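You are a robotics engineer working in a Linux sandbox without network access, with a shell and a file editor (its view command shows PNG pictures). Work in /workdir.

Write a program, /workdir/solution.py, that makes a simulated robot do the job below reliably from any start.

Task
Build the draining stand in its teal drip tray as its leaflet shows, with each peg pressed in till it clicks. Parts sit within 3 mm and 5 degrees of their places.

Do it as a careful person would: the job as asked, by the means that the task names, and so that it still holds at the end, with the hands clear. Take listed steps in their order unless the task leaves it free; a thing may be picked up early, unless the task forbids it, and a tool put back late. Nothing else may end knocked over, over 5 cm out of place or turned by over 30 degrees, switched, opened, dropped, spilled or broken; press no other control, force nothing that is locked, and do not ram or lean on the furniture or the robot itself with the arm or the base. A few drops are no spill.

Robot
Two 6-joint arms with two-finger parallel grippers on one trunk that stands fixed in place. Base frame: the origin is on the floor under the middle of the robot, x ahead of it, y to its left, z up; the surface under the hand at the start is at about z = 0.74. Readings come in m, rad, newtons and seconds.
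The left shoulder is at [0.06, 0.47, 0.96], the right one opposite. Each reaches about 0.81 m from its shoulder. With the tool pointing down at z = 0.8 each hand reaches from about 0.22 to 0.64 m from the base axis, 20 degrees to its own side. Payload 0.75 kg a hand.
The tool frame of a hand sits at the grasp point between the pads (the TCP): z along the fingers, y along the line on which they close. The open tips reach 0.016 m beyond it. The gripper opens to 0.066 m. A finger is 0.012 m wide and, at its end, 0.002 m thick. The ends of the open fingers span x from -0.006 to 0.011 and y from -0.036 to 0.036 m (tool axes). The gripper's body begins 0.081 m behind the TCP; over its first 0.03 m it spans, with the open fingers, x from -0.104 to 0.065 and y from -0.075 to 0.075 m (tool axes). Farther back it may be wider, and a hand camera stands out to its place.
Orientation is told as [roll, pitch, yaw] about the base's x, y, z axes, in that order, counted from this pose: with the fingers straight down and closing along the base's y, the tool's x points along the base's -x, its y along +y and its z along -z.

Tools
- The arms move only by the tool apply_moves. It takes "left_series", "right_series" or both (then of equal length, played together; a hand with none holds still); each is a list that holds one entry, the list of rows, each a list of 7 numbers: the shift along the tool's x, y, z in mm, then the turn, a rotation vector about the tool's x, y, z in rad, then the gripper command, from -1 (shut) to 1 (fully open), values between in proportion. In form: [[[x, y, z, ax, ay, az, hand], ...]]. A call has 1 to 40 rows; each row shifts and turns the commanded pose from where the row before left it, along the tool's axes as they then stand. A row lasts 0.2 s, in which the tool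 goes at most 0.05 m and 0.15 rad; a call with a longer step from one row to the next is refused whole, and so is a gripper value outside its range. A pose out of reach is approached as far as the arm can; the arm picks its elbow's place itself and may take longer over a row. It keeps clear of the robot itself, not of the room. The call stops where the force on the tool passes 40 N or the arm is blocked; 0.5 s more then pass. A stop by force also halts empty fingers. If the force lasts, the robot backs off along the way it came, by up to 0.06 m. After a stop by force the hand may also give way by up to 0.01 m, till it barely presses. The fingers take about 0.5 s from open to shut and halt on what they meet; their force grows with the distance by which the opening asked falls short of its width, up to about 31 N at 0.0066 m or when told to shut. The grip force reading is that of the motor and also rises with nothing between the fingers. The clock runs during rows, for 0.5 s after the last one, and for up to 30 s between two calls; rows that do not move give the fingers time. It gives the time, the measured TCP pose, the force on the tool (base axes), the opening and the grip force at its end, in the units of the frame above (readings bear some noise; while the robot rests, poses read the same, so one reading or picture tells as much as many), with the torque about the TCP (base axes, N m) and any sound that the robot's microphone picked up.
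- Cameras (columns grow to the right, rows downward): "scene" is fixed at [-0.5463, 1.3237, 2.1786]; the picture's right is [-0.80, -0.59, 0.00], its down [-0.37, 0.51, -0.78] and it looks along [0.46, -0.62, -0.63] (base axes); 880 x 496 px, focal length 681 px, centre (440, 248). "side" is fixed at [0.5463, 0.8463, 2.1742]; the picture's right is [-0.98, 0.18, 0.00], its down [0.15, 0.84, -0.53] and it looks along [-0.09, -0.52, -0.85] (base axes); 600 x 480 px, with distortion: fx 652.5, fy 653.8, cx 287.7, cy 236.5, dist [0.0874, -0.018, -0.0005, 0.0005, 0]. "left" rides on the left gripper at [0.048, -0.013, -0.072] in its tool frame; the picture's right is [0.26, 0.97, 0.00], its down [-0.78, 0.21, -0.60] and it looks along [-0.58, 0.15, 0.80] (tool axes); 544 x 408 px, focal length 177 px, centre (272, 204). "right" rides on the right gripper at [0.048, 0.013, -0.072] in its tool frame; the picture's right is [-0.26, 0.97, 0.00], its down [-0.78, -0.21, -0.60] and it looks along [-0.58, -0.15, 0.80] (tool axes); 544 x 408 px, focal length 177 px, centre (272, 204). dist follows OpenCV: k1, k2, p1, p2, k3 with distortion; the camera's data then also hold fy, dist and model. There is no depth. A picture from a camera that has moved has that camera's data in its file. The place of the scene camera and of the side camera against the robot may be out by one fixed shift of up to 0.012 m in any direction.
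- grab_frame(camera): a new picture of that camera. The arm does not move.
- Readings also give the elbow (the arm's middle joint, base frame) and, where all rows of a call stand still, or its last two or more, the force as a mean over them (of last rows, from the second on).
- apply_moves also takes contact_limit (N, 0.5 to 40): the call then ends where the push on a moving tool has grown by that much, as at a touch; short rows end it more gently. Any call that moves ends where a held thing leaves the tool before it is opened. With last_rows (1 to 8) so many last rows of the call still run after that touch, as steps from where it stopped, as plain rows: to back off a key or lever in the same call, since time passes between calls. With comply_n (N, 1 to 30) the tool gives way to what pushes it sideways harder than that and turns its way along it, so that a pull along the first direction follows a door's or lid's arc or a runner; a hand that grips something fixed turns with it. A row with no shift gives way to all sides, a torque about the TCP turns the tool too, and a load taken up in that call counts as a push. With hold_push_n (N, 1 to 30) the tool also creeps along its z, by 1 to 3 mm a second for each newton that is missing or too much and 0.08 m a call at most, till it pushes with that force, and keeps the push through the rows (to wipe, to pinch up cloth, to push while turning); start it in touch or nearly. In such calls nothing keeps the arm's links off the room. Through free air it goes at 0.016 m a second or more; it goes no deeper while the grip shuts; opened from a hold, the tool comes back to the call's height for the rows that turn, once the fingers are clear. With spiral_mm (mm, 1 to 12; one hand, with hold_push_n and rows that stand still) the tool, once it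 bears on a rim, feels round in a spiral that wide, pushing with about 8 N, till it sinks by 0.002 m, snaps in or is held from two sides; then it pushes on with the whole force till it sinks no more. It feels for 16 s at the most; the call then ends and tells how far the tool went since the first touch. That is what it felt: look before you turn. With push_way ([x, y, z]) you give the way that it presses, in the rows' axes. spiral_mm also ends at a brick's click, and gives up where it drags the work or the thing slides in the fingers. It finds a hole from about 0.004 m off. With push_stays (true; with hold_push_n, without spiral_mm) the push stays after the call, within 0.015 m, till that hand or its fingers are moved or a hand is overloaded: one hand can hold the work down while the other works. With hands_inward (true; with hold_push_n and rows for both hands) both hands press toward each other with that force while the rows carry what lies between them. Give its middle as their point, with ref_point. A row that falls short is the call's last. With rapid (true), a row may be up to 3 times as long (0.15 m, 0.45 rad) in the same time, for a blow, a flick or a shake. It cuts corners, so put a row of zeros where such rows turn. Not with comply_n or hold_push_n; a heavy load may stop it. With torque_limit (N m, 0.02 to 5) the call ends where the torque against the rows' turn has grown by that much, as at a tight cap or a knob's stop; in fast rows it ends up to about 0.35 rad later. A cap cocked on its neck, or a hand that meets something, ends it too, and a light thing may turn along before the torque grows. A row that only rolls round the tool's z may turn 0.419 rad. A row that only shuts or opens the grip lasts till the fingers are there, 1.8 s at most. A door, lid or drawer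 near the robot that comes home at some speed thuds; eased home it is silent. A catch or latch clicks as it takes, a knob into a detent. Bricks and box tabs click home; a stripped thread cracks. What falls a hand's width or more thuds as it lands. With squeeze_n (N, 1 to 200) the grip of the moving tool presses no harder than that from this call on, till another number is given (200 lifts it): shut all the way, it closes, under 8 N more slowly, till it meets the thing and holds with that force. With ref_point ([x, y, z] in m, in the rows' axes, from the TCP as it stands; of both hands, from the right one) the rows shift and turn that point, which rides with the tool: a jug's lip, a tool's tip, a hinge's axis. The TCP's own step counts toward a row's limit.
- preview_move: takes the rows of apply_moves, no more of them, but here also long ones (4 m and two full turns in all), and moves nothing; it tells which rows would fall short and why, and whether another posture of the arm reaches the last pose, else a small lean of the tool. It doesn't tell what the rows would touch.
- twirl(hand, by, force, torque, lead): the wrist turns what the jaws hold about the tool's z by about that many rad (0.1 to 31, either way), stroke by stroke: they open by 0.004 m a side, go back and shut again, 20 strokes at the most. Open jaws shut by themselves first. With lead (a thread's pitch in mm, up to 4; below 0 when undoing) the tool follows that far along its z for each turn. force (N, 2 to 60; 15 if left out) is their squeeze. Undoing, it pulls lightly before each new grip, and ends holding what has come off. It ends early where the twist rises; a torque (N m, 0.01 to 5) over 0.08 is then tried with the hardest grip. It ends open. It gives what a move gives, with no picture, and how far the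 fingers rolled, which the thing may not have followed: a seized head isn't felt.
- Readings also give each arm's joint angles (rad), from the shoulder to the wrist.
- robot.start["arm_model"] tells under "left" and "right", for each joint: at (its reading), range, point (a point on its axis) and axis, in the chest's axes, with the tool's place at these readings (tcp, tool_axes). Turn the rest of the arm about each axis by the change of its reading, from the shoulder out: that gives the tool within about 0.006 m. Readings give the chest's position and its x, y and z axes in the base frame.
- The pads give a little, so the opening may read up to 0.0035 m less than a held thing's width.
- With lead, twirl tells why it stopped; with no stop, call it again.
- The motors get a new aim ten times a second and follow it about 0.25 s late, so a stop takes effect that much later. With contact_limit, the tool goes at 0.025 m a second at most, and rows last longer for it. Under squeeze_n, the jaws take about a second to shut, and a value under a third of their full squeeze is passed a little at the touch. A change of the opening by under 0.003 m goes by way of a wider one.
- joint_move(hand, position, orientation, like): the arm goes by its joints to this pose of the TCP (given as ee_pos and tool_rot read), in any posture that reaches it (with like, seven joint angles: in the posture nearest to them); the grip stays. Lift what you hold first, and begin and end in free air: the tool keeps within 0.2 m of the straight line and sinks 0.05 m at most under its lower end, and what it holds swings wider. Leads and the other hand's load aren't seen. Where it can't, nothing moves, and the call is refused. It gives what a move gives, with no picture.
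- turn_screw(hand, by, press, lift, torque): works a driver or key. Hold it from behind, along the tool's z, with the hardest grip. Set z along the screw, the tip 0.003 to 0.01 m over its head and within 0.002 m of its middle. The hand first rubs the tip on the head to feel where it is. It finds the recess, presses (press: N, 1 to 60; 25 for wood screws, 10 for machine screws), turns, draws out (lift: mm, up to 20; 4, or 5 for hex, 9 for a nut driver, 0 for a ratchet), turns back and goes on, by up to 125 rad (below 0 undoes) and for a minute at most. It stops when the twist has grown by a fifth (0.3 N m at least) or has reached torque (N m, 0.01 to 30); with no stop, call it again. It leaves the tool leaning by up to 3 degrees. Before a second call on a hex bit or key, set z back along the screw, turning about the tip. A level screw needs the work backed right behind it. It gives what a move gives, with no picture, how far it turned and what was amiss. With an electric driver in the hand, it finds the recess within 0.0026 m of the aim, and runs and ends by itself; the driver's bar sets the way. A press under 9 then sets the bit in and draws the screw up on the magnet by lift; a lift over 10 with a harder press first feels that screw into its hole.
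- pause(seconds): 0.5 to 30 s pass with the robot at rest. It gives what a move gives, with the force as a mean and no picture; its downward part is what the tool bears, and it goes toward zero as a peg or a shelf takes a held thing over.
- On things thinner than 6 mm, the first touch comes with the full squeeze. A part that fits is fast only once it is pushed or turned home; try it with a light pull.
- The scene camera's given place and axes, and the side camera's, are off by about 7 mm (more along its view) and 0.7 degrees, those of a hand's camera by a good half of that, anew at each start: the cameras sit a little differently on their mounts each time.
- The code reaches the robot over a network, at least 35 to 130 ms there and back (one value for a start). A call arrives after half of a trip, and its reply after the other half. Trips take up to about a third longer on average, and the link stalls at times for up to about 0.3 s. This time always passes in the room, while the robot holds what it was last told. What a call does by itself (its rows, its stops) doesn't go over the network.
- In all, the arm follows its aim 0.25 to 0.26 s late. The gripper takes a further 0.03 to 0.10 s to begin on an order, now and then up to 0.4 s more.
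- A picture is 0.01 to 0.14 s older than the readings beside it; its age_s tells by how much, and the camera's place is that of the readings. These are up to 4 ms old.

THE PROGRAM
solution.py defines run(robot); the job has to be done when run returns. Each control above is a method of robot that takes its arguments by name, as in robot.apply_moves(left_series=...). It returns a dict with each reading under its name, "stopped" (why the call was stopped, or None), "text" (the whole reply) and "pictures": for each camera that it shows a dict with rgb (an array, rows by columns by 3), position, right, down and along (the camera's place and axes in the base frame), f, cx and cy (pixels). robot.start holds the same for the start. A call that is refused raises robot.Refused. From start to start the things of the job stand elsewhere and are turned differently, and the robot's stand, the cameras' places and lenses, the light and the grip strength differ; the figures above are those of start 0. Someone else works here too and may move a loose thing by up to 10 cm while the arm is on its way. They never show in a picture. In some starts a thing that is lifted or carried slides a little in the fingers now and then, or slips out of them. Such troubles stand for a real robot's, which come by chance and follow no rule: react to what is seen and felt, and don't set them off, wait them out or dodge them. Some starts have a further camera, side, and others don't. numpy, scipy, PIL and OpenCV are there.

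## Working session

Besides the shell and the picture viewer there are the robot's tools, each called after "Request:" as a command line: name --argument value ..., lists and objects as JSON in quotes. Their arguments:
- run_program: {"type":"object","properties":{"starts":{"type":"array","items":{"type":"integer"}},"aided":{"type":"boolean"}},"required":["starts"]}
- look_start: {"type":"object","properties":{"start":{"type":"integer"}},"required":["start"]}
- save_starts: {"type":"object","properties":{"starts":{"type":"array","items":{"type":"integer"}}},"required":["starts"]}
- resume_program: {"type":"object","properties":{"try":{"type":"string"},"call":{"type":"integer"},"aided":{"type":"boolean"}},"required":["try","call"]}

Start 0 reads:
time_s: 0.0
left_ee_pos: [0.3492, 0.0488, 0.9783]
left_tool_rot: [0.019, 0.012, -0.005]
left_force: [-0.7, 0.1, -0.4]
left_ft_torque: [0.01, 0.03, 0.0]
left_grip_width: 0.0663
left_grasp_force: 0.1
left_joint angles: [0.969, 0.586, 0.0, 0.981, 0.0, 1.599, 0.963]
left_elbow: [0.181, 0.2913, 1.1755]
right_ee_pos: [0.4106, -0.384, 1.0152]
right_tool_rot: [-0.005, 0.021, 0.0]
right_force: [-0.1, -0.2, 1.0]
right_ft_torque: [-0.03, 0.02, 0.03]
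right_grip_width: 0.0658
right_grasp_force: 0.0
right_joint angles: [0.241, 0.03, 0.0, 1.686, 0.0, 1.449, 0.239]
right_elbow: [0.1268, -0.4557, 1.2611]
chest position: [0.0, -0.0, 0.9599]
chest axes: [[1.0, 0.0, 0.0], [0.0, 1.0, 0.0], [0.0, 0.0, 1.0]]
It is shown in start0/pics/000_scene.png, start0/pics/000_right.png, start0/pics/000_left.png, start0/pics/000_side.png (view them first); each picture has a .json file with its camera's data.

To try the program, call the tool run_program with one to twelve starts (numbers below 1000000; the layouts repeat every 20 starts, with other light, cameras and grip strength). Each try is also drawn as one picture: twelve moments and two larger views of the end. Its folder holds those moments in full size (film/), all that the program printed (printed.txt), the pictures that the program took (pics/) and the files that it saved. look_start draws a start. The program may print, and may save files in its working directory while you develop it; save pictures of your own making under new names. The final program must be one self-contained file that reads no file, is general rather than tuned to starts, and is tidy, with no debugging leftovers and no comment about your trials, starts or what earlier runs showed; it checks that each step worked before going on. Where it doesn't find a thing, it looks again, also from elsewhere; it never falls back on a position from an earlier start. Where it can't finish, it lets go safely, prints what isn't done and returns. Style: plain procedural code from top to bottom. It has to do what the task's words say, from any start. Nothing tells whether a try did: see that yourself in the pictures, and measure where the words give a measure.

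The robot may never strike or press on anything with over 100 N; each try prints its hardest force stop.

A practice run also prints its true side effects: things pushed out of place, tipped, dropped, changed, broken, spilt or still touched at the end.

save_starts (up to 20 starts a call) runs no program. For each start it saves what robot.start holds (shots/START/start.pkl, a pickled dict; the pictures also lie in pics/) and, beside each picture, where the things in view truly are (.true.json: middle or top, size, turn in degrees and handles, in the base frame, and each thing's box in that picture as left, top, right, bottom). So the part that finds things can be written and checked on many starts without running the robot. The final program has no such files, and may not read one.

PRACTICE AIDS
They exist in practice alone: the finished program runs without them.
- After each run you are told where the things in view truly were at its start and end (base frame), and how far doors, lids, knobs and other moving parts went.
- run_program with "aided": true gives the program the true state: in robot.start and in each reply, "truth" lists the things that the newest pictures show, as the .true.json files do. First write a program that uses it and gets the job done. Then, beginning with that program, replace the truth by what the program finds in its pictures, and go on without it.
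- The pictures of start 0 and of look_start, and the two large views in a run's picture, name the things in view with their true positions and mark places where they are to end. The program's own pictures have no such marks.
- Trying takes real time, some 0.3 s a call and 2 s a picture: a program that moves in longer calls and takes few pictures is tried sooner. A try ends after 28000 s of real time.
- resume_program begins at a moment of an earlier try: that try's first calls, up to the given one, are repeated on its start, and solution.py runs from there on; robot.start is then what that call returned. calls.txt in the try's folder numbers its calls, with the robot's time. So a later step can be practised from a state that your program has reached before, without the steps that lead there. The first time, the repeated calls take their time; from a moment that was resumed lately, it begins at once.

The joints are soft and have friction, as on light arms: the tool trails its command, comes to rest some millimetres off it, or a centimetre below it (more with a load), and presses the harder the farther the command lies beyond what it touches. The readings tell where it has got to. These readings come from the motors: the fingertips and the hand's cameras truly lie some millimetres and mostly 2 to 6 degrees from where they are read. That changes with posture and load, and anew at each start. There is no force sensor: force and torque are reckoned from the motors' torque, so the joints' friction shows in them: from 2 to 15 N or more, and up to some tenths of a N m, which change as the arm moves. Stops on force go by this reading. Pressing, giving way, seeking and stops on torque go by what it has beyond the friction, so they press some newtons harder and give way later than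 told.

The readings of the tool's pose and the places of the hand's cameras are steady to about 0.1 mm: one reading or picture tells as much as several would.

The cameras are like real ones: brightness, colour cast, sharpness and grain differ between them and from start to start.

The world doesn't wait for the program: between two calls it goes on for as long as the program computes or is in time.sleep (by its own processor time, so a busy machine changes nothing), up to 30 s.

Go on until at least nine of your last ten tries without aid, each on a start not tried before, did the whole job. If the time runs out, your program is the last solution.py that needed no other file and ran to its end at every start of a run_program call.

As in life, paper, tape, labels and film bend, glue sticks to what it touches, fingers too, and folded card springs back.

```bash
cd /workdir; ls -laR . | head -50; cat start0/pics/*.json; nproc; free -g; python3 -V; pip list 2>/dev/null
```

```text
.:
total 16
drwxr-xr-x  4 agent agent 4096 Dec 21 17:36 .
drwxr-xr-x 22 root  root  4096 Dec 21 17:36 ..
drwxr-xr-x  2 agent agent 4096 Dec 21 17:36 pics
drwxr-xr-x  3 agent agent 4096 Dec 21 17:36 start0

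./pics:
total 8
drwxr-xr-x 2 agent agent 4096 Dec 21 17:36 .
drwxr-xr-x 4 agent agent 4096 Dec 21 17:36 ..

./start0:
total 12
drwxr-xr-x 3 agent agent 4096 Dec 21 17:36 .
drwxr-xr-x 4 agent agent 4096 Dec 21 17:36 ..
drwxr-xr-x 2 agent agent 4096 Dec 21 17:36 pics

./start0/pics:
total 1496
drwxr-xr-x 2 agent agent   4096 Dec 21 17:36 .
drwxr-xr-x 3 agent agent   4096 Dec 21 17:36 ..
-rw-r--r-- 1 agent agent    197 Jan  1  1970 000_left.json
-rw-r--r-- 1 agent agent 285773 Jan  1  1970 000_left.png
-rw-r--r-- 1 agent agent    197 Jan  1  1970 000_right.json
-rw-r--r-- 1 agent agent 282153 Jan  1  1970 000_right.png
-rw-r--r-- 1 agent agent    200 Jan  1  1970 000_scene.json
-rw-r--r-- 1 agent agent 539550 Jan  1  1970 000_scene.png
-rw-r--r-- 1 agent agent    276 Jan  1  1970 000_side.json
-rw-r--r-- 1 agent agent 394237 Jan  1  1970 000_side.png
{"position": [0.3015, 0.0344, 1.0508], "right": [-0.251, 0.9677, 0.0219], "down": [0.7848, 0.1902, 0.5898], "along": [0.5666, 0.1652, -0.8072], "f": 176.9, "cx": 272.0, "cy": 204.0, "age_s": 0.025}{"position": [0.3634, -0.3711, 1.088], "right": [0.2555, 0.9667, -0.0106], "down": [0.7881, -0.2018, 0.5815], "along": [0.56, -0.157, -0.8135], "f": 176.9, "cx": 272.0, "cy": 204.0, "age_s": 0.033}{"position": [-0.5463, 1.3237, 2.1786], "right": [-0.8049, -0.5934, 0.0], "down": [-0.3741, 0.5075, -0.7762], "along": [0.4605, -0.6248, -0.6305], "f": 681.4, "cx": 440.0, "cy": 248.0, "age_s": 0.072}{"position": [0.5463, 0.8463, 2.1742], "right": [-0.9839, 0.1787, 0.0], "down": [0.1518, 0.8355, -0.5281], "along": [-0.0944, -0.5196, -0.8492], "f": 652.5, "cx": 287.7, "cy": 236.5, "fy": 653.8, "dist": [0.0874, -0.018, -0.0005, 0.0005, 0], "model": "radial", "age_s": 0.099}2
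               total        used        free      shared  buff/cache   available
Mem:               3           0           3           0           0           3
Swap:              0           0           0
Python 3.13.15
```

View /workdir/start0/pics/000_scene.png

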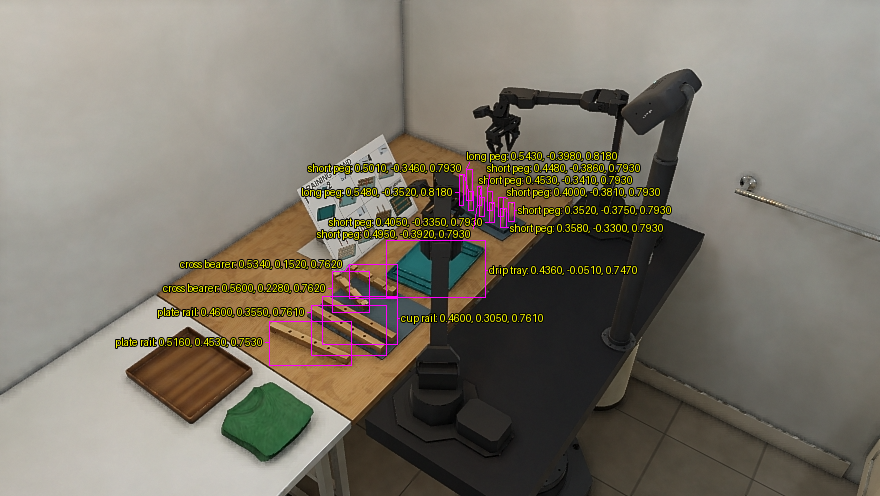

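View /workdir/start0/pics/000_right.png

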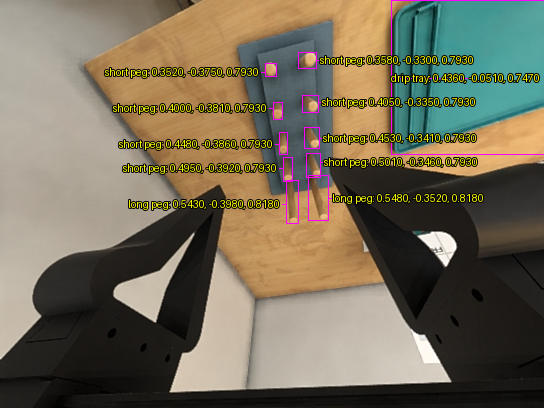

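View /workdir/start0/pics/000_left.png

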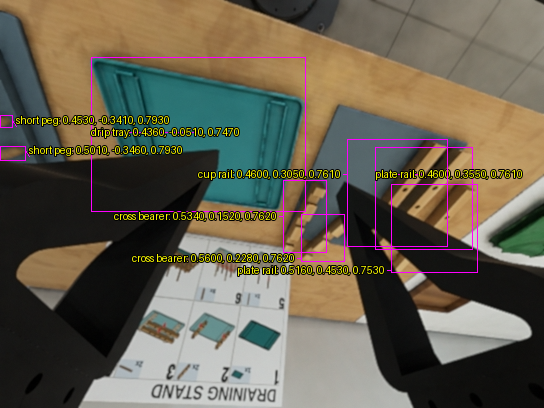

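View /workdir/start0/pics/000_side.png

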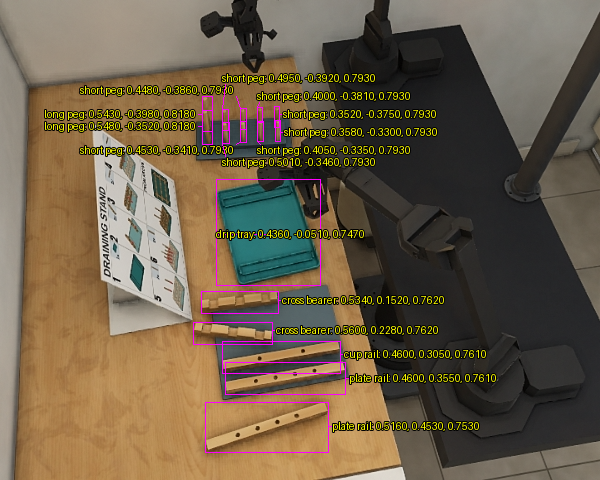

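Request:
save_starts --starts '[0,1,2,3,4,5,6,7,8,9,10,11,12,13,14,15,16,17,18,19]'

```text
shots/0: start.pkl, pics/000_scene.true.json, pics/000_right.true.json, pics/000_left.true.json, pics/000_side.true.json
shots/1: start.pkl, pics/000_scene.true.json, pics/000_right.true.json, pics/000_left.true.json, pics/000_side.true.json
shots/2: start.pkl, pics/000_scene.true.json, pics/000_right.true.json, pics/000_left.true.json, pics/000_side.true.json
shots/3: start.pkl, pics/000_scene.true.json, pics/000_right.true.json, pics/000_left.true.json, pics/000_side.true.json
shots/4: start.pkl, pics/000_scene.true.json, pics/000_right.true.json, pics/000_left.true.json, pics/000_side.true.json
shots/5: start.pkl, pics/000_scene.true.json, pics/000_right.true.json, pics/000_left.true.json, pics/000_side.true.json
shots/6: start.pkl, pics/000_scene.true.json, pics/000_right.true.json, pics/000_left.true.json, pics/000_side.true.json
shots/7: start.pkl, pics/000_scene.true.json, pics/000_right.true.json, pics/000_left.true.json, pics/000_side.true.json
shots/8: start.pkl, pics/000_scene.true.json, pics/000_right.true.json, pics/000_left.true.json, pics/000_side.true.json
shots/9: start.pkl, pics/000_scene.true.json, pics/000_right.true.json, pics/000_left.true.json, pics/000_side.true.json
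shots/10: start.pkl, pics/000_scene.true.json, pics/000_right.true.json, pics/000_left.true.json, pics/000_side.true.json
shots/11: start.pkl, pics/000_scene.true.json, pics/000_right.true.json, pics/000_left.true.json, pics/000_side.true.json
shots/12: start.pkl, pics/000_scene.true.json, pics/000_right.true.json, pics/000_left.true.json, pics/000_side.true.json
shots/13: start.pkl, pics/000_scene.true.json, pics/000_right.true.json, pics/000_left.true.json, pics/000_side.true.json
shots/14: start.pkl, pics/000_scene.true.json, pics/000_right.true.json, pics/000_left.true.json, pics/000_side.true.json
shots/15: start.pkl, pics/000_scene.true.json, pics/000_right.true.json, pics/000_left.true.json, pics/000_side.true.json
shots/16: start.pkl, pics/000_scene.true.json, pics/000_right.true.json, pics/000_left.true.json, pics/000_side.true.json
shots/17: start.pkl, pics/000_scene.true.json, pics/000_right.true.json, pics/000_left.true.json, pics/000_side.true.json
shots/18: start.pkl, pics/000_scene.true.json, pics/000_right.true.json, pics/000_left.true.json, pics/000_side.true.json
shots/19: start.pkl, pics/000_scene.true.json, pics/000_right.true.json, pics/000_left.true.json, pics/000_side.true.json
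```

```bash
cd /workdir; ls -R shots | head -40; ls pics | head; python3 -c "
import numpy, scipy, PIL, cv2
print(numpy.__version__, scipy.__version__, PIL.__version__, cv2.__version__)"; python3 -c "import matplotlib" ; python3 -c "import sklearn"; python3 -c "import torch"; which gcc g++ cc
```

```text
shots:
0
1
10
11
12
13
14
15
16
17
18
19
2
3
4
5
6
7
8
9

shots/0:
pics
start.pkl

shots/0/pics:
000_left.json
000_left.png
000_left.true.json
000_right.json
000_right.png
000_right.true.json
000_scene.json
000_scene.png
000_scene.true.json
000_side.json
000_side.png
000_side.true.json

2.3.5 1.16.1 12.3.0 4.12.0Traceback (most recent call last):
  File "<string>", line 1, in <module>
    import matplotlib
ModuleNotFoundError: No module named 'matplotlib'
Traceback (most recent call last):
  File "<string>", line 1, in <module>
    import sklearn
ModuleNotFoundError: No module named 'sklearn'
Traceback (most recent call last):
  File "<string>", line 1, in <module>
    import torch
ModuleNotFoundError: No module named 'torch'
which: no gcc in (/usr/local/sbin:/usr/local/bin:/usr/sbin:/usr/bin:/sbin:/bin)
which: no g++ in (/usr/local/sbin:/usr/local/bin:/usr/sbin:/usr/bin:/sbin:/bin)
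which: no cc in (/usr/local/sbin:/usr/local/bin:/usr/sbin:/usr/bin:/sbin:/bin)
```

```bash
cd /workdir; cat shots/0/pics/000_side.true.json; echo; python3 -c "
import pickle
d=pickle.load(open('shots/0/start.pkl','rb'))
for k,v in d.items():
    if k=='pictures':
        for c,p in v.items(): print(c,{a:(b if a!='rgb' else b.shape) for a,b in p.items()})
    else: print(k,repr(v))
"
```

```text
{"time_s": 0.0, "things": [{"name": "drip tray", "centre": [0.436, -0.051, 0.747], "size": [0.29, 0.21, 0.014], "yaw": -86.0, "tilt": 0, "foot_top_z": [0.74, 0.754], "box": [216, 179, 320, 285]}, {"name": "cross bearer", "centre": [0.56, 0.228, 0.762], "size": [0.18, 0.02, 0.028], "yaw": -18.0, "tilt": 0, "foot_top_z": [0.748, 0.776], "box": [193, 322, 272, 344]}, {"name": "cross bearer", "centre": [0.534, 0.152, 0.762], "size": [0.18, 0.02, 0.028], "yaw": 177.0, "tilt": 0, "foot_top_z": [0.748, 0.776], "box": [201, 291, 278, 313]}, {"name": "plate rail", "centre": [0.46, 0.355, 0.761], "size": [0.266, 0.02, 0.026], "yaw": 0.0, "tilt": 0, "foot_top_z": [0.748, 0.774], "box": [225, 362, 345, 394]}, {"name": "plate rail", "centre": [0.516, 0.453, 0.753], "size": [0.266, 0.02, 0.026], "yaw": 7.0, "tilt": 0, "foot_top_z": [0.74, 0.766], "box": [205, 402, 328, 452]}, {"name": "cup rail", "centre": [0.46, 0.305, 0.761], "size": [0.266, 0.02, 0.026], "yaw": 0.0, "tilt": 0, "foot_top_z": [0.748, 0.774], "box": [222, 341, 340, 373]}, {"name": "short peg", "centre": [0.358, -0.33, 0.793], "size": [0.013, 0.013, 0.087], "yaw": -97.0, "tilt": 0, "foot_top_z": [0.75, 0.837], "box": [275, 120, 280, 141]}, {"name": "short peg", "centre": [0.352, -0.375, 0.793], "size": [0.013, 0.013, 0.087], "yaw": -97.0, "tilt": 0, "foot_top_z": [0.75, 0.837], "box": [274, 106, 279, 127]}, {"name": "short peg",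 "centre": [0.405, -0.335, 0.793], "size": [0.013, 0.013, 0.087], "yaw": -97.0, "tilt": 0, "foot_top_z": [0.75, 0.837], "box": [257, 121, 263, 141]}, {"name": "short peg", "centre": [0.4, -0.381, 0.793], "size": [0.013, 0.013, 0.087], "yaw": -97.0, "tilt": 0, "foot_top_z": [0.75, 0.837], "box": [257, 107, 262, 122]}, {"name": "short peg", "centre": [0.453, -0.341, 0.793], "size": [0.013, 0.013, 0.087], "yaw": -97.0, "tilt": 0, "foot_top_z": [0.75, 0.837], "box": [240, 121, 246, 142]}, {"name": "short peg", "centre": [0.448, -0.386, 0.793], "size": [0.013, 0.013, 0.087], "yaw": -97.0, "tilt": 0, "foot_top_z": [0.75, 0.837], "box": [240, 108, 246, 129]}, {"name": "short peg", "centre": [0.501, -0.346, 0.793], "size": [0.013, 0.013, 0.087], "yaw": -97.0, "tilt": 0, "foot_top_z": [0.75, 0.837], "box": [222, 122, 229, 143]}, {"name": "short peg", "centre": [0.495, -0.392, 0.793], "size": [0.013, 0.013, 0.087], "yaw": -97.0, "tilt": 0, "foot_top_z": [0.75, 0.837], "box": [222, 109, 228, 130]}, {"name": "long peg", "centre": [0.548, -0.352, 0.818], "size": [0.013, 0.013, 0.137], "yaw": -97.0, "tilt": 0, "foot_top_z": [0.75, 0.887], "box": [202, 110, 212, 144]}, {"name": "long peg", "centre": [0.543, -0.398, 0.818], "size": [0.013, 0.013, 0.137], "yaw": -97.0, "tilt": 0, "foot_top_z": [0.75, 0.887], "box": [202, 96, 212, 131]}]}
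stopped None
text 'time_s: 0.0\nleft_ee_pos: [0.3492, 0.0488, 0.9783]\nleft_tool_rot: [0.019, 0.012, -0.005]\nleft_force: [-0.7, 0.1, -0.4]\nleft_ft_torque: [0.01, 0.03, 0.0]\nleft_grip_width: 0.0663\nleft_grasp_force: 0.1\nleft_joint angles: [0.969, 0.586, 0.0, 0.981, 0.0, 1.599, 0.963]\nleft_elbow: [0.181, 0.2913, 1.1755]\nright_ee_pos: [0.4106, -0.384, 1.0152]\nright_tool_rot: [-0.005, 0.021, 0.0]\nright_force: [-0.1, -0.2, 1.0]\nright_ft_torque: [-0.03, 0.02, 0.03]\nright_grip_width: 0.0658\nright_grasp_force: 0.0\nright_joint angles: [0.241, 0.03, 0.0, 1.686, 0.0, 1.449, 0.239]\nright_elbow: [0.1268, -0.4557, 1.2611]\nchest position: [0.0, -0.0, 0.9599]\nchest axes: [[1.0, 0.0, 0.0], [0.0, 1.0, 0.0], [0.0, 0.0, 1.0]]'
time_s 0.0
left_ee_pos [0.3492, 0.0488, 0.9783]
left_tool_rot [0.019, 0.012, -0.005]
left_force [-0.7, 0.1, -0.4]
left_ft_torque [0.01, 0.03, 0.0]
left_grip_width 0.0663
left_grasp_force 0.1
left_joint angles [0.969, 0.586, 0.0, 0.981, 0.0, 1.599, 0.963]
left_elbow [0.181, 0.2913, 1.1755]
right_ee_pos [0.4106, -0.384, 1.0152]
right_tool_rot [-0.005, 0.021, 0.0]
right_force [-0.1, -0.2, 1.0]
right_ft_torque [-0.03, 0.02, 0.03]
right_grip_width 0.0658
right_grasp_force 0.0
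right_joint angles [0.241, 0.03, 0.0, 1.686, 0.0, 1.449, 0.239]
right_elbow [0.1268, -0.4557, 1.2611]
chest position [0.0, -0.0, 0.9599]
chest axes [[1.0, 0.0, 0.0], [0.0, 1.0, 0.0], [0.0, 0.0, 1.0]]
scene {'position': array([-0.5463,  1.3237,  2.1786]), 'right': array([-0.8049, -0.5934,  0.    ]), 'down': array([-0.3741,  0.5075, -0.7762]), 'along': array([ 0.4605, -0.6248, -0.6305]), 'f': 681.4, 'cx': 440.0, 'cy': 248.0, 'age_s': 0.072, 'rgb': (496, 880, 3)}
right {'position': array([ 0.3634, -0.3711,  1.088 ]), 'right': array([ 0.2555,  0.9667, -0.0106]), 'down': array([ 0.7881, -0.2018,  0.5815]), 'along': array([ 0.56  , -0.157 , -0.8135]), 'f': 176.9, 'cx': 272.0, 'cy': 204.0, 'age_s': 0.033, 'rgb': (408, 544, 3)}
left {'position': array([0.3015, 0.0344, 1.0508]), 'right': array([-0.251 ,  0.9677,  0.0219]), 'down': array([0.7848, 0.1902, 0.5898]), 'along': array([ 0.5666,  0.1652, -0.8072]), 'f': 176.9, 'cx': 272.0, 'cy': 204.0, 'age_s': 0.025, 'rgb': (408, 544, 3)}
side {'position': array([0.5463, 0.8463, 2.1742]), 'right': array([-0.9839,  0.1787,  0.    ]), 'down': array([ 0.1518,  0.8355, -0.5281]), 'along': array([-0.0944, -0.5196, -0.8492]), 'f': 652.5, 'cx': 287.7, 'cy': 236.5, 'fy': 653.8, 'dist': array([ 0.0874, -0.018 , -0.0005,  0.0005,  0.    ]), 'model': 'radial', 'age_s': 0.099, 'rgb': (480, 600, 3)}
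arm_model {'left': {'at': [0.96953, 0.58626, 0.0, 0.9807, 0.0, 1.5989, 0.96395], 'range': [[-3.05433, 3.05433], [-1.81514, 1.22173], [0.0, 0.0], [0.03491, 3.10669], [-3.05433, 3.05433], [-1.8326, 2.19911], [-3.05433, 3.05433]], 'point': [[0.06, 0.47, -0.0481], [0.06, 0.47, 0.0], [0.06, 0.47, 0.0], [0.182, 0.2922, 0.2169], [0.2951, 0.1273, 0.2177], [0.3517, 0.0448, 0.2181], [0.3502, 0.0469, 0.1134]], 'axis': [[0.0, 0.0, -1.0], [0.8246, 0.5657, 0.0], [0.0, 0.0, 0.0], [0.8246, 0.5657, 0.0], [-0.5657, 0.8246, -0.0038], [0.8246, 0.5657, 0.0], [0.0137, -0.02, 0.9997]], 'slides': [False, False, False, False, False, False, False], 'tcp': [0.349, 0.0488, 0.0184], 'tool_axes': [[-0.9999, 0.0046, 0.013], [0.0048, 0.9998, 0.02], [-0.0129, 0.02, -0.9997]]}, 'right': {'at': [0.24016, 0.0295, 0.0, 1.68564, 0.00035, 1.4481, 0.23859], 'range': [[-3.05433, 3.05433], [-1.81514, 1.22173], [0.0, 0.0], [0.03491, 3.10669], [-3.05433, 3.05433], [-1.8326, 2.19911], [-3.05433, 3.05433]], 'point': [[0.06, -0.47, -0.048], [0.06, -0.47, 0.0], [0.06, -0.47, 0.0], [0.1264, -0.4537, 0.2981], [0.3187, -0.4067, 0.2693], [0.4148, -0.3831, 0.2549], [0.4126, -0.3836, 0.1502]], 'axis': [[0.0, 0.0, 1.0], [-0.2378, 0.9713, 0.0], [0.0, 0.0, 0.0], [-0.2378, 0.9713, 0.0], [0.9612, 0.2353, -0.1439], [-0.2378, 0.9713, 0.0003], [-0.0211, -0.0048, -0.9998]], 'slides': [False, False, False, False, False, False, False], 'tcp': [0.4106, -0.3841, 0.0552], 'tool_axes': [[-0.9998, -0.0007, 0.0203], [-0.0008, 1.0, -0.0048], [-0.0203, -0.0048, -0.9998]]}}
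```

```bash
cd /workdir; mkdir -p v; python3 -c "
from PIL import Image
for cam,w,h in (('scene',880,496),('side',600,480)):
  for k in range(0,20,4):
    im=Image.new('RGB',(2*w,2*h))
    for j in range(4):
        try: im.paste(Image.open(f'shots/{k+j}/pics/000_{cam}.png'),((j%2)*w,(j//2)*h))
        except Exception as e: print(e)
    im.save(f'v/{cam}_{k}.png')
"
```

```text
(no output)
```

View /workdir/v/side_0.png

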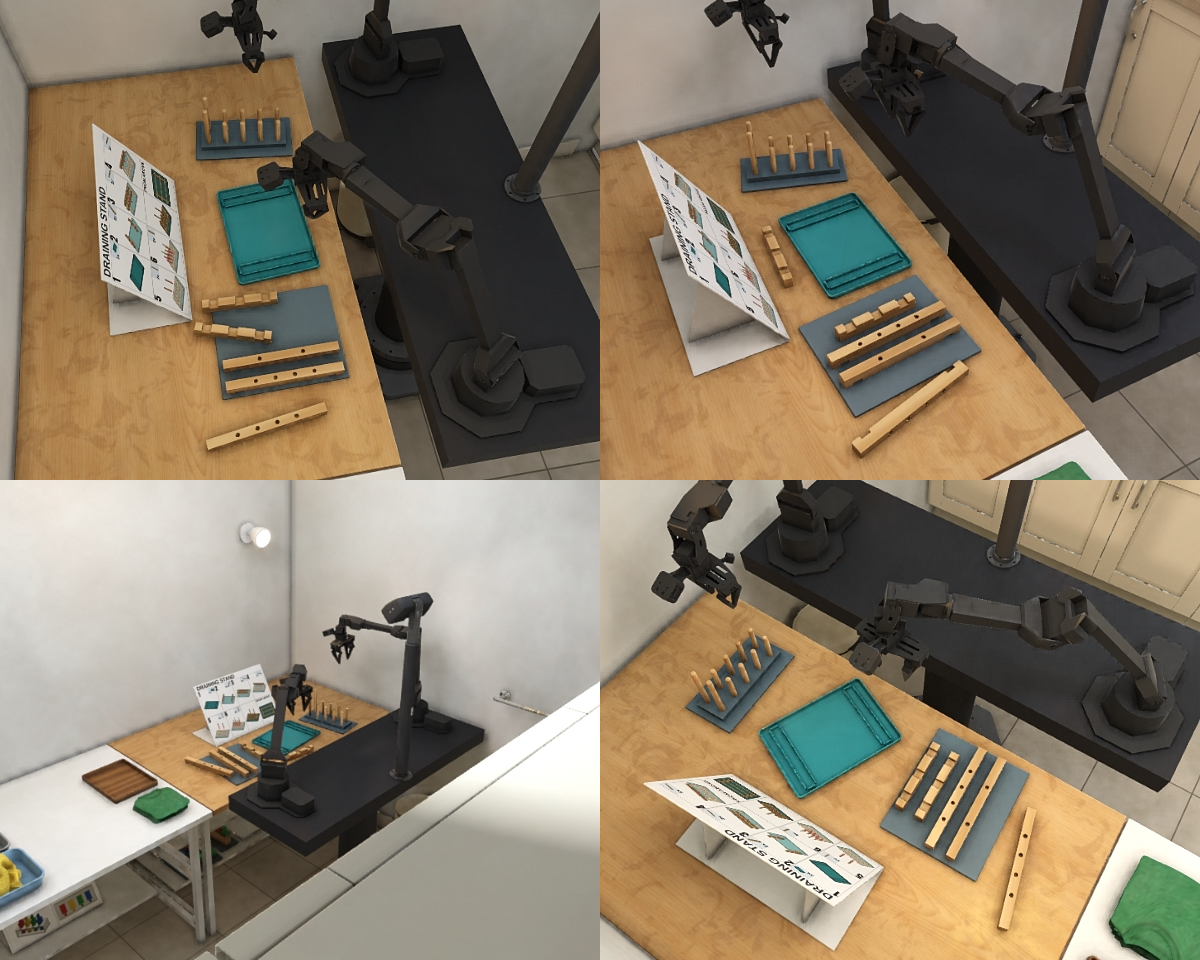

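```bash
cd /workdir; cat > lst.py <<'E'
import json,glob,pickle,sys
for s in range(20):
    th={}
    for f in glob.glob(f'shots/{s}/pics/*.true.json'):
        for t in json.load(open(f))['things']:
            th[(t['name'],tuple(t['centre']))]=t
    d=pickle.load(open(f'shots/{s}/start.pkl','rb'))
    print('---',s,list(d['pictures']),d['left_ee_pos'],d['right_ee_pos'],d['chest position'],d['arm_model']['left']['point'][1])
    pegs=[]
    for k in sorted(th):
        t=th[k]
        if 'peg' in t['name'] and t['tilt']==0: pegs.append(t); continue
        print('  ',t['name'],t['centre'],t['size'],t['yaw'],t['tilt'],t['foot_top_z'],{a:b for a,b in t.items() if a not in('name','centre','size','yaw','tilt','foot_top_z','box')})
    print('   pegs',len(pegs),[(t['name'][0],*t['centre'][:2]) for t in pegs],pegs[0]['foot_top_z'],pegs[-1]['foot_top_z'])
E
python3 lst.py
```

```text
--- 0 ['scene', 'right', 'left', 'side'] [0.3492, 0.0488, 0.9783] [0.4106, -0.384, 1.0152] [0.0, -0.0, 0.9599] [0.06, 0.47, 0.0]
   cross bearer [0.534, 0.152, 0.762] [0.18, 0.02, 0.028] 177.0 0 [0.748, 0.776] {}
   cross bearer [0.56, 0.228, 0.762] [0.18, 0.02, 0.028] -18.0 0 [0.748, 0.776] {}
   cup rail [0.46, 0.305, 0.761] [0.266, 0.02, 0.026] 0.0 0 [0.748, 0.774] {}
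   drip tray [0.436, -0.051, 0.747] [0.29, 0.21, 0.014] -86.0 0 [0.74, 0.754] {}
   plate rail [0.46, 0.355, 0.761] [0.266, 0.02, 0.026] 0.0 0 [0.748, 0.774] {}
   plate rail [0.516, 0.453, 0.753] [0.266, 0.02, 0.026] 7.0 0 [0.74, 0.766] {}
   pegs 10 [('l', 0.543, -0.398), ('l', 0.548, -0.352), ('s', 0.352, -0.375), ('s', 0.358, -0.33), ('s', 0.4, -0.381), ('s', 0.405, -0.335), ('s', 0.448, -0.386), ('s', 0.453, -0.341), ('s', 0.495, -0.392), ('s', 0.501, -0.346)] [0.75, 0.887] [0.75, 0.837]
--- 1 ['scene', 'right', 'left', 'side'] [0.2863, 0.042, 1.0659] [0.4265, -0.3483, 1.0604] [-0.0, -0.0001, 0.9601] [0.06, 0.47, 0.0]
   cross bearer [0.435, 0.245, 0.762] [0.18, 0.02, 0.028] 4.0 0 [0.748, 0.776] {}
   cross bearer [0.554, -0.019, 0.754] [0.18, 0.02, 0.028] 86.0 0 [0.74, 0.768] {}
   cup rail [0.428, 0.345, 0.761] [0.266, 0.02, 0.026] 4.0 0 [0.748, 0.774] {}
   drip tray [0.399, -0.001, 0.747] [0.29, 0.21, 0.014] 93.0 0 [0.74, 0.754] {}
   plate rail [0.431, 0.295, 0.761] [0.266, 0.02, 0.026] 4.0 0 [0.748, 0.774] {}
   plate rail [0.463, 0.456, 0.75] [0.266, 0.02, 0.026] 14.0 90 [0.74, 0.76] {}
   pegs 10 [('l', 0.49, -0.36), ('l', 0.502, -0.316), ('s', 0.305, -0.306), ('s', 0.318, -0.262), ('s', 0.351, -0.32), ('s', 0.364, -0.275), ('s', 0.397, -0.333), ('s', 0.41, -0.289), ('s', 0.444, -0.346), ('s', 0.456, -0.302)] [0.75, 0.887] [0.75, 0.837]
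--- 2 ['scene', 'right', 'left', 'side'] [0.3501, 0.0346, 0.9528] [0.4063, -0.3374, 1.084] [0.0001, -0.0, 0.9601] [0.06, 0.47, 0.0]
   cross bearer [0.314, 0.073, 0.754] [0.18, 0.02, 0.028] -96.0 0 [0.74, 0.768] {}
   cross bearer [0.455, 0.214, 0.762] [0.18, 0.02, 0.028] -3.0 0 [0.748, 0.776] {}
   cup rail [0.462, 0.363, 0.761] [0.266, 0.02, 0.026] -3.0 0 [0.748, 0.774] {}
   drip tray [0.475, -0.016, 0.747] [0.29, 0.21, 0.014] -84.0 0 [0.74, 0.754] {}
   plate rail [0.46, 0.314, 0.761] [0.266, 0.02, 0.026] -3.0 0 [0.748, 0.774] {}
   plate rail [0.505, 0.442, 0.759] [0.266, 0.02, 0.026] -169.0 9 [0.74, 0.779] {}
   pegs 10 [('l', 0.54, -0.251), ('l', 0.547, -0.296), ('s', 0.35, -0.279), ('s', 0.357, -0.324), ('s', 0.398, -0.272), ('s', 0.405, -0.317), ('s', 0.445, -0.265), ('s', 0.452, -0.31), ('s', 0.493, -0.258), ('s', 0.5, -0.303)] [0.75, 0.887] [0.75, 0.837]
--- 3 ['scene', 'right', 'left', 'side'] [0.3519, 0.0177, 0.9941] [0.4136, -0.4014, 1.0132] [-0.0002, 0.0001, 0.9601] [0.06, 0.47, 0.0]
   cross bearer [0.433, 0.188, 0.762] [0.18, 0.02, 0.028] 3.0 0 [0.748, 0.776] {}
   cross bearer [0.436, 0.138, 0.762] [0.18, 0.02, 0.028] 3.0 0 [0.748, 0.776] {}
   cup rail [0.427, 0.288, 0.761] [0.266, 0.02, 0.026] 3.0 0 [0.748, 0.774] {}
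   drip tray [0.459, -0.1, 0.747] [0.29, 0.21, 0.014] -23.0 0 [0.74, 0.754] {}
   plate rail [0.43, 0.238, 0.761] [0.266, 0.02, 0.026] 3.0 0 [0.748, 0.774] {}
   plate rail [0.491, 0.423, 0.753] [0.266, 0.02, 0.026] -166.0 0 [0.74, 0.766] {}
   pegs 10 [('l', 0.552, -0.358), ('l', 0.554, -0.404), ('s', 0.36, -0.366), ('s', 0.362, -0.412), ('s', 0.408, -0.364), ('s', 0.41, -0.41), ('s', 0.456, -0.362), ('s', 0.458, -0.408), ('s', 0.504, -0.36), ('s', 0.506, -0.406)] [0.75, 0.887] [0.75, 0.837]
--- 4 ['scene', 'right', 'left', 'side'] [0.3522, 0.0054, 0.9771] [0.3463, -0.3568, 1.026] [-0.0001, -0.0001, 0.96] [0.06, 0.47, 0.0]
   cross bearer [0.308, -0.07, 0.754] [0.18, 0.02, 0.028] -76.0 0 [0.74, 0.768] {}
   cross bearer [0.46, 0.155, 0.762] [0.18, 0.02, 0.028] 0.0 0 [0.748, 0.776] {}
   cup rail [0.46, 0.255, 0.761] [0.266, 0.02, 0.026] 0.0 0 [0.748, 0.774] {}
   drip tray [0.499, -0.094, 0.747] [0.29, 0.21, 0.014] -86.0 0 [0.74, 0.754] {}
   plate rail [0.439, 0.4, 0.757] [0.266, 0.02, 0.026] 46.0 2 [0.74, 0.775] {}
   plate rail [0.46, 0.205, 0.761] [0.266, 0.02, 0.026] 0.0 0 [0.748, 0.774] {}
   pegs 10 [('l', 0.542, -0.4), ('l', 0.548, -0.355), ('s', 0.352, -0.375), ('s', 0.358, -0.329), ('s', 0.399, -0.381), ('s', 0.406, -0.335), ('s', 0.447, -0.387), ('s', 0.453, -0.342), ('s', 0.495, -0.394), ('s', 0.501, -0.348)] [0.75, 0.887] [0.75, 0.837]
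--- 5 ['scene', 'right', 'left', 'side'] [0.351, 0.0267, 0.9525] [0.4013, -0.4154, 1.0412] [0.0, -0.0001, 0.9599] [0.06, 0.47, 0.0]
   cross bearer [0.46, 0.155, 0.762] [0.18, 0.02, 0.028] 0.0 0 [0.748, 0.776] {}
   cross bearer [0.46, 0.205, 0.762] [0.18, 0.02, 0.028] 0.0 0 [0.748, 0.776] {}
   cup rail [0.561, 0.317, 0.761] [0.266, 0.02, 0.026] -176.0 0 [0.748, 0.774] {}
   drip tray [0.437, -0.074, 0.747] [0.29, 0.21, 0.014] -70.0 0 [0.74, 0.754] {}
   plate rail [0.429, 0.442, 0.753] [0.266, 0.02, 0.026] 7.0 0 [0.74, 0.766] {}
   plate rail [0.46, 0.255, 0.761] [0.266, 0.02, 0.026] 0.0 0 [0.748, 0.774] {}
   pegs 10 [('l', 0.552, -0.39), ('l', 0.554, -0.345), ('s', 0.36, -0.382), ('s', 0.362, -0.336), ('s', 0.408, -0.384), ('s', 0.41, -0.338), ('s', 0.456, -0.386), ('s', 0.458, -0.34), ('s', 0.504, -0.388), ('s', 0.506, -0.342)] [0.75, 0.887] [0.75, 0.837]
--- 6 ['scene', 'right', 'left', 'side'] [0.3517, -0.0139, 0.9519] [0.3746, -0.3831, 1.0772] [-0.0, -0.0, 0.9599] [0.06, 0.47, 0.0]
   cross bearer [0.29, 0.043, 0.758] [0.18, 0.02, 0.028] 84.0 3 [0.74, 0.776] {}
   cross bearer [0.431, 0.191, 0.762] [0.18, 0.02, 0.028] -1.0 0 [0.748, 0.776] {}
   cup rail [0.455, 0.456, 0.753] [0.266, 0.02, 0.026] 5.0 0 [0.74, 0.766] {}
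   drip tray [0.461, -0.086, 0.747] [0.29, 0.21, 0.014] -88.0 0 [0.74, 0.754] {}
   plate rail [0.433, 0.341, 0.761] [0.266, 0.02, 0.026] -1.0 0 [0.748, 0.774] {}
   plate rail [0.5, 0.264, 0.761] [0.266, 0.02, 0.026] -164.0 0 [0.748, 0.774] {}
   pegs 10 [('l', 0.555, -0.376), ('l', 0.555, -0.33), ('s', 0.363, -0.375), ('s', 0.363, -0.329), ('s', 0.411, -0.375), ('s', 0.411, -0.329), ('s', 0.459, -0.376), ('s', 0.459, -0.33), ('s', 0.507, -0.376), ('s', 0.507, -0.33)] [0.75, 0.887] [0.75, 0.837]
--- 7 ['scene', 'right', 'left', 'side'] [0.3513, 0.0355, 0.9898] [0.3781, -0.3074, 1.0004] [-0.0, 0.0, 0.96] [0.06, 0.47, 0.0]
   cross bearer [0.392, 0.159, 0.762] [0.18, 0.02, 0.028] 7.0 0 [0.748, 0.776] {}
   cross bearer [0.443, 0.211, 0.762] [0.18, 0.02, 0.028] -6.0 0 [0.748, 0.776] {}
   cup rail [0.454, 0.31, 0.761] [0.266, 0.02, 0.026] -6.0 0 [0.748, 0.774] {}
   drip tray [0.46, -0.077, 0.747] [0.29, 0.21, 0.014] 75.0 0 [0.74, 0.754] {}
   plate rail [0.409, 0.462, 0.753] [0.266, 0.02, 0.026] 8.0 0 [0.74, 0.766] {}
   plate rail [0.449, 0.26, 0.761] [0.266, 0.02, 0.026] -6.0 0 [0.748, 0.774] {}
   pegs 10 [('l', 0.549, -0.385), ('l', 0.554, -0.339), ('s', 0.358, -0.365), ('s', 0.363, -0.319), ('s', 0.406, -0.37), ('s', 0.411, -0.324), ('s', 0.454, -0.375), ('s', 0.459, -0.329), ('s', 0.501, -0.38), ('s', 0.506, -0.334)] [0.75, 0.887] [0.75, 0.837]
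--- 8 ['scene', 'right', 'left', 'side'] [0.2869, -0.0169, 0.9523] [0.3619, -0.3878, 1.0328] [0.0002, -0.0001, 0.9601] [0.06, 0.47, 0.0]
   cross bearer [0.481, 0.126, 0.762] [0.18, 0.02, 0.028] -1.0 0 [0.748, 0.776] {}
   cross bearer [0.533, 0.196, 0.762] [0.18, 0.02, 0.028] -175.0 0 [0.748, 0.776] {}
   cup rail [0.493, 0.266, 0.761] [0.266, 0.02, 0.026] -176.0 0 [0.748, 0.774] {}
   drip tray [0.438, -0.063, 0.747] [0.29, 0.21, 0.014] -174.0 0 [0.74, 0.754] {}
   plate rail [0.471, 0.469, 0.753] [0.266, 0.02, 0.026] -151.0 0 [0.74, 0.766] {}
   plate rail [0.486, 0.326, 0.761] [0.266, 0.02, 0.026] -1.0 0 [0.748, 0.774] {}
   pegs 10 [('l', 0.549, -0.329), ('l', 0.555, -0.375), ('s', 0.358, -0.353), ('s', 0.364, -0.399), ('s', 0.406, -0.347), ('s', 0.412, -0.393), ('s', 0.454, -0.341), ('s', 0.459, -0.387), ('s', 0.501, -0.335), ('s', 0.507, -0.381)] [0.75, 0.887] [0.75, 0.837]
--- 9 ['scene', 'right', 'left', 'side'] [0.3486, 0.054, 0.9762] [0.3651, -0.312, 1.0649] [-0.0001, -0.0, 0.96] [0.06, 0.47, 0.0]
   cross bearer [0.441, 0.108, 0.75] [0.18, 0.02, 0.028] 4.0 90 [0.74, 0.76] {}
   cross bearer [0.49, 0.186, 0.762] [0.18, 0.02, 0.028] 167.0 0 [0.748, 0.776] {}
   cup rail [0.46, 0.305, 0.761] [0.266, 0.02, 0.026] 0.0 0 [0.748, 0.774] {}
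   drip tray [0.464, -0.05, 0.747] [0.29, 0.21, 0.014] 171.0 0 [0.74, 0.754] {}
   plate rail [0.534, 0.256, 0.761] [0.266, 0.02, 0.026] -6.0 0 [0.748, 0.774] {}
   plate rail [0.542, 0.435, 0.753] [0.266, 0.02, 0.026] 160.0 0 [0.74, 0.766] {}
   pegs 10 [('l', 0.554, -0.343), ('l', 0.556, -0.389), ('s', 0.362, -0.356), ('s', 0.365, -0.402), ('s', 0.41, -0.353), ('s', 0.413, -0.398), ('s', 0.458, -0.349), ('s', 0.461, -0.395), ('s', 0.506, -0.346), ('s', 0.509, -0.392)] [0.75, 0.887] [0.75, 0.837]
--- 10 ['scene', 'right', 'left', 'side'] [0.3513, 0.0306, 1.0048] [0.3803, -0.3418, 0.99] [-0.0001, -0.0, 0.9599] [0.06, 0.47, 0.0]
   cross bearer [0.449, 0.102, 0.75] [0.18, 0.02, 0.028] 175.0 90 [0.74, 0.76] {}
   cross bearer [0.483, 0.186, 0.762] [0.18, 0.02, 0.028] 7.0 0 [0.748, 0.776] {}
   cup rail [0.453, 0.291, 0.761] [0.266, 0.02, 0.026] -2.0 0 [0.748, 0.774] {}
   drip tray [0.465, -0.086, 0.747] [0.29, 0.21, 0.014] -87.0 0 [0.74, 0.754] {}
   plate rail [0.452, 0.241, 0.761] [0.266, 0.02, 0.026] -2.0 0 [0.748, 0.774] {}
   plate rail [0.522, 0.451, 0.753] [0.266, 0.02, 0.026] 176.0 0 [0.74, 0.766] {}
   pegs 10 [('l', 0.547, -0.322), ('l', 0.552, -0.367), ('s', 0.356, -0.34), ('s', 0.36, -0.386), ('s', 0.404, -0.335), ('s', 0.408, -0.381), ('s', 0.452, -0.331), ('s', 0.456, -0.377), ('s', 0.499, -0.326), ('s', 0.504, -0.372)] [0.75, 0.887] [0.75, 0.837]
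--- 11 ['scene', 'right', 'left', 'side'] [0.2843, 0.0554, 1.0786] [0.3858, -0.3483, 1.0761] [-0.0001, 0.0001, 0.96] [0.06, 0.47, 0.0]
   cross bearer [0.404, 0.207, 0.762] [0.18, 0.02, 0.028] 0.0 0 [0.748, 0.776] {}
   cross bearer [0.404, 0.257, 0.762] [0.18, 0.02, 0.028] 0.0 0 [0.748, 0.776] {}
   cup rail [0.567, 0.052, 0.753] [0.266, 0.02, 0.026] 91.0 0 [0.74, 0.766] {}
   drip tray [0.334, 0.005, 0.747] [0.29, 0.21, 0.014] -91.0 0 [0.74, 0.754] {}
   plate rail [0.451, 0.385, 0.761] [0.266, 0.02, 0.026] -5.0 0 [0.748, 0.774] {}
   plate rail [0.565, 0.492, 0.753] [0.266, 0.02, 0.026] 3.0 0 [0.74, 0.766] {}
   pegs 10 [('l', 0.487, -0.23), ('l', 0.503, -0.273), ('s', 0.306, -0.295), ('s', 0.322, -0.339), ('s', 0.351, -0.279), ('s', 0.367, -0.322), ('s', 0.397, -0.262), ('s', 0.412, -0.306), ('s', 0.442, -0.246), ('s', 0.457, -0.289)] [0.75, 0.887] [0.75, 0.837]
--- 12 ['scene', 'right', 'left', 'side'] [0.3428, 0.0835, 0.9759] [0.4715, -0.3253, 0.9779] [0.0001, -0.0, 0.9599] [0.06, 0.47, 0.0]
   cross bearer [0.347, 0.156, 0.754] [0.18, 0.02, 0.028] -83.0 0 [0.74, 0.768] {}
   cross bearer [0.537, 0.176, 0.762] [0.18, 0.02, 0.028] 0.0 0 [0.748, 0.776] {}
   cup rail [0.525, 0.337, 0.761] [0.266, 0.02, 0.026] 0.0 0 [0.748, 0.774] {}
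   drip tray [0.535, -0.038, 0.747] [0.29, 0.21, 0.014] -74.0 0 [0.74, 0.754] {}
   plate rail [0.536, 0.376, 0.761] [0.266, 0.02, 0.026] 0.0 0 [0.748, 0.774] {}
   plate rail [0.537, 0.276, 0.761] [0.266, 0.02, 0.026] 0.0 0 [0.748, 0.774] {}
   pegs 10 [('l', 0.592, -0.272), ('l', 0.596, -0.318), ('s', 0.401, -0.288), ('s', 0.405, -0.334), ('s', 0.449, -0.284), ('s', 0.453, -0.33), ('s', 0.497, -0.28), ('s', 0.5, -0.326), ('s', 0.544, -0.276), ('s', 0.548, -0.322)] [0.75, 0.887] [0.75, 0.837]
--- 13 ['scene', 'right', 'left', 'side'] [0.3512, 0.029, 0.9766] [0.3567, -0.2664, 0.9853] [0.0001, -0.0001, 0.9602] [0.06, 0.47, 0.0]
   cross bearer [0.519, 0.248, 0.762] [0.18, 0.02, 0.028] 15.0 0 [0.748, 0.776] {}
   cross bearer [0.531, 0.199, 0.762] [0.18, 0.02, 0.028] 15.0 0 [0.748, 0.776] {}
   cup rail [0.493, 0.345, 0.761] [0.266, 0.02, 0.026] 15.0 0 [0.748, 0.774] {}
   drip tray [0.459, -0.043, 0.747] [0.29, 0.21, 0.014] -101.0 0 [0.74, 0.754] {}
   plate rail [0.459, 0.421, 0.759] [0.266, 0.02, 0.026] 4.0 10 [0.74, 0.778] {}
   plate rail [0.506, 0.296, 0.761] [0.266, 0.02, 0.026] 15.0 0 [0.748, 0.774] {}
   pegs 10 [('l', 0.595, -0.278), ('l', 0.6, -0.324), ('s', 0.404, -0.299), ('s', 0.409, -0.345), ('s', 0.452, -0.294), ('s', 0.457, -0.339), ('s', 0.5, -0.288), ('s', 0.505, -0.334), ('s', 0.548, -0.283), ('s', 0.553, -0.329)] [0.75, 0.887] [0.75, 0.837]
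--- 14 ['scene', 'right', 'left', 'side'] [0.3493, 0.0528, 1.0336] [0.3496, -0.3243, 1.079] [-0.0001, 0.0001, 0.9601] [0.06, 0.47, 0.0]
   cross bearer [0.383, 0.1, 0.759] [0.18, 0.02, 0.028] 21.0 8 [0.74, 0.778] {}
   cross bearer [0.462, 0.199, 0.762] [0.18, 0.02, 0.028] 4.0 0 [0.748, 0.776] {}
   cup rail [0.455, 0.299, 0.761] [0.266, 0.02, 0.026] 4.0 0 [0.748, 0.774] {}
   drip tray [0.445, -0.094, 0.747] [0.29, 0.21, 0.014] 6.0 0 [0.74, 0.754] {}
   plate rail [0.458, 0.249, 0.761] [0.266, 0.02, 0.026] 4.0 0 [0.748, 0.774] {}
   plate rail [0.461, 0.426, 0.758] [0.266, 0.02, 0.026] -40.0 3 [0.74, 0.776] {}
   pegs 10 [('l', 0.55, -0.364), ('l', 0.55, -0.318), ('s', 0.358, -0.361), ('s', 0.358, -0.315), ('s', 0.406, -0.362), ('s', 0.406, -0.316), ('s', 0.454, -0.363), ('s', 0.454, -0.317), ('s', 0.502, -0.363), ('s', 0.502, -0.317)] [0.75, 0.887] [0.75, 0.837]
--- 15 ['scene', 'right', 'left', 'side'] [0.3469, 0.0638, 1.0165] [0.4171, -0.3881, 1.0201] [-0.0002, 0.0002, 0.9601] [0.06, 0.47, 0.0]
   cross bearer [0.296, 0.057, 0.758] [0.18, 0.02, 0.028] -102.0 3 [0.74, 0.777] {}
   cross bearer [0.387, 0.187, 0.762] [0.18, 0.02, 0.028] -3.0 0 [0.748, 0.776] {}
   cup rail [0.458, 0.292, 0.761] [0.266, 0.02, 0.026] -1.0 0 [0.748, 0.774] {}
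   drip tray [0.467, -0.065, 0.747] [0.29, 0.21, 0.014] -90.0 0 [0.74, 0.754] {}
   plate rail [0.427, 0.412, 0.758] [0.266, 0.02, 0.026] 32.0 4 [0.74, 0.776] {}
   plate rail [0.457, 0.242, 0.761] [0.266, 0.02, 0.026] -1.0 0 [0.748, 0.774] {}
   pegs 10 [('l', 0.55, -0.329), ('l', 0.55, -0.283), ('s', 0.358, -0.329), ('s', 0.358, -0.283), ('s', 0.406, -0.329), ('s', 0.406, -0.283), ('s', 0.454, -0.329), ('s', 0.454, -0.283), ('s', 0.502, -0.329), ('s', 0.502, -0.283)] [0.75, 0.887] [0.75, 0.837]
--- 16 ['scene', 'right', 'left', 'side'] [0.3499, 0.0464, 0.9787] [0.3419, -0.2404, 1.068] [0.0, -0.0, 0.96] [0.06, 0.47, 0.0]
   cross bearer [0.422, 0.213, 0.762] [0.18, 0.02, 0.028] -5.0 0 [0.748, 0.776] {}
   cross bearer [0.427, 0.263, 0.762] [0.18, 0.02, 0.028] -5.0 0 [0.748, 0.776] {}
   cup rail [0.436, 0.363, 0.761] [0.266, 0.02, 0.026] -5.0 0 [0.748, 0.774] {}
   drip tray [0.447, -0.051, 0.747] [0.29, 0.21, 0.014] 123.0 0 [0.74, 0.754] {}
   plate rail [0.409, 0.477, 0.758] [0.266, 0.02, 0.026] 24.0 4 [0.74, 0.776] {}
   plate rail [0.431, 0.313, 0.761] [0.266, 0.02, 0.026] -5.0 0 [0.748, 0.774] {}
   pegs 10 [('l', 0.55, -0.307), ('l', 0.552, -0.353), ('s', 0.359, -0.312), ('s', 0.36, -0.358), ('s', 0.407, -0.311), ('s', 0.408, -0.357), ('s', 0.455, -0.31), ('s', 0.456, -0.356), ('s', 0.503, -0.308), ('s', 0.504, -0.354)] [0.75, 0.887] [0.75, 0.837]
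--- 17 ['scene', 'right', 'left', 'side'] [0.2882, -0.0086, 1.0319] [0.4392, -0.3762, 1.0681] [0.0001, -0.0, 0.96] [0.06, 0.47, 0.0]
   cross bearer [0.313, 0.024, 0.754] [0.18, 0.02, 0.028] 99.0 0 [0.74, 0.768] {}
   cross bearer [0.51, 0.144, 0.762] [0.18, 0.02, 0.028] -168.0 0 [0.748, 0.776] {}
   cup rail [0.456, 0.305, 0.761] [0.266, 0.02, 0.026] 13.0 0 [0.748, 0.774] {}
   drip tray [0.498, -0.108, 0.747] [0.29, 0.21, 0.014] -97.0 0 [0.74, 0.754] {}
   plate rail [0.468, 0.256, 0.761] [0.266, 0.02, 0.026] 13.0 0 [0.748, 0.774] {}
   plate rail [0.51, 0.379, 0.761] [0.266, 0.02, 0.026] 23.0 0 [0.748, 0.774] {}
   pegs 10 [('l', 0.547, -0.337), ('l', 0.55, -0.383), ('s', 0.355, -0.352), ('s', 0.359, -0.397), ('s', 0.403, -0.348), ('s', 0.407, -0.394), ('s', 0.451, -0.344), ('s', 0.454, -0.39), ('s', 0.499, -0.34), ('s', 0.502, -0.386)] [0.75, 0.887] [0.75, 0.837]
--- 18 ['scene', 'right', 'left', 'side'] [0.3477, 0.0601, 1.0267] [0.3927, -0.3016, 1.0803] [-0.0001, -0.0, 0.96] [0.06, 0.47, 0.0]
   cross bearer [0.453, 0.188, 0.762] [0.18, 0.02, 0.028] -2.0 0 [0.748, 0.776] {}
   cross bearer [0.455, 0.238, 0.762] [0.18, 0.02, 0.028] -2.0 0 [0.748, 0.776] {}
   cup rail [0.509, 0.488, 0.753] [0.266, 0.02, 0.026] -12.0 0 [0.74, 0.766] {}
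   drip tray [0.458, -0.026, 0.747] [0.29, 0.21, 0.014] 29.0 0 [0.74, 0.754] {}
   plate rail [0.457, 0.288, 0.761] [0.266, 0.02, 0.026] -2.0 0 [0.748, 0.774] {}
   plate rail [0.461, 0.388, 0.761] [0.266, 0.02, 0.026] -2.0 0 [0.748, 0.774] {}
   pegs 10 [('l', 0.551, -0.27), ('l', 0.555, -0.316), ('s', 0.36, -0.288), ('s', 0.364, -0.333), ('s', 0.407, -0.283), ('s', 0.412, -0.329), ('s', 0.455, -0.279), ('s', 0.459, -0.325), ('s', 0.503, -0.274), ('s', 0.507, -0.32)] [0.75, 0.887] [0.75, 0.837]
--- 19 ['scene', 'right', 'left', 'side'] [0.2887, -0.0007, 1.0327] [0.3986, -0.3059, 1.0729] [-0.0, 0.0, 0.9599] [0.06, 0.47, 0.0]
   cross bearer [0.402, 0.201, 0.762] [0.18, 0.02, 0.028] -176.0 0 [0.748, 0.776] {}
   cross bearer [0.427, 0.142, 0.762] [0.18, 0.02, 0.028] -180.0 0 [0.748, 0.776] {}
   cup rail [0.522, 0.439, 0.753] [0.266, 0.02, 0.026] -170.0 0 [0.74, 0.766] {}
   drip tray [0.5, -0.067, 0.747] [0.29, 0.21, 0.014] 81.0 0 [0.74, 0.754] {}
   plate rail [0.477, 0.244, 0.761] [0.266, 0.02, 0.026] -3.0 0 [0.748, 0.774] {}
   plate rail [0.482, 0.344, 0.761] [0.266, 0.02, 0.026] -3.0 0 [0.748, 0.774] {}
   pegs 10 [('l', 0.557, -0.345), ('l', 0.56, -0.299), ('s', 0.366, -0.336), ('s', 0.368, -0.29), ('s', 0.414, -0.338), ('s', 0.416, -0.292), ('s', 0.461, -0.34), ('s', 0.464, -0.294), ('s', 0.509, -0.343), ('s', 0.512, -0.297)] [0.75, 0.887] [0.75, 0.837]
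```

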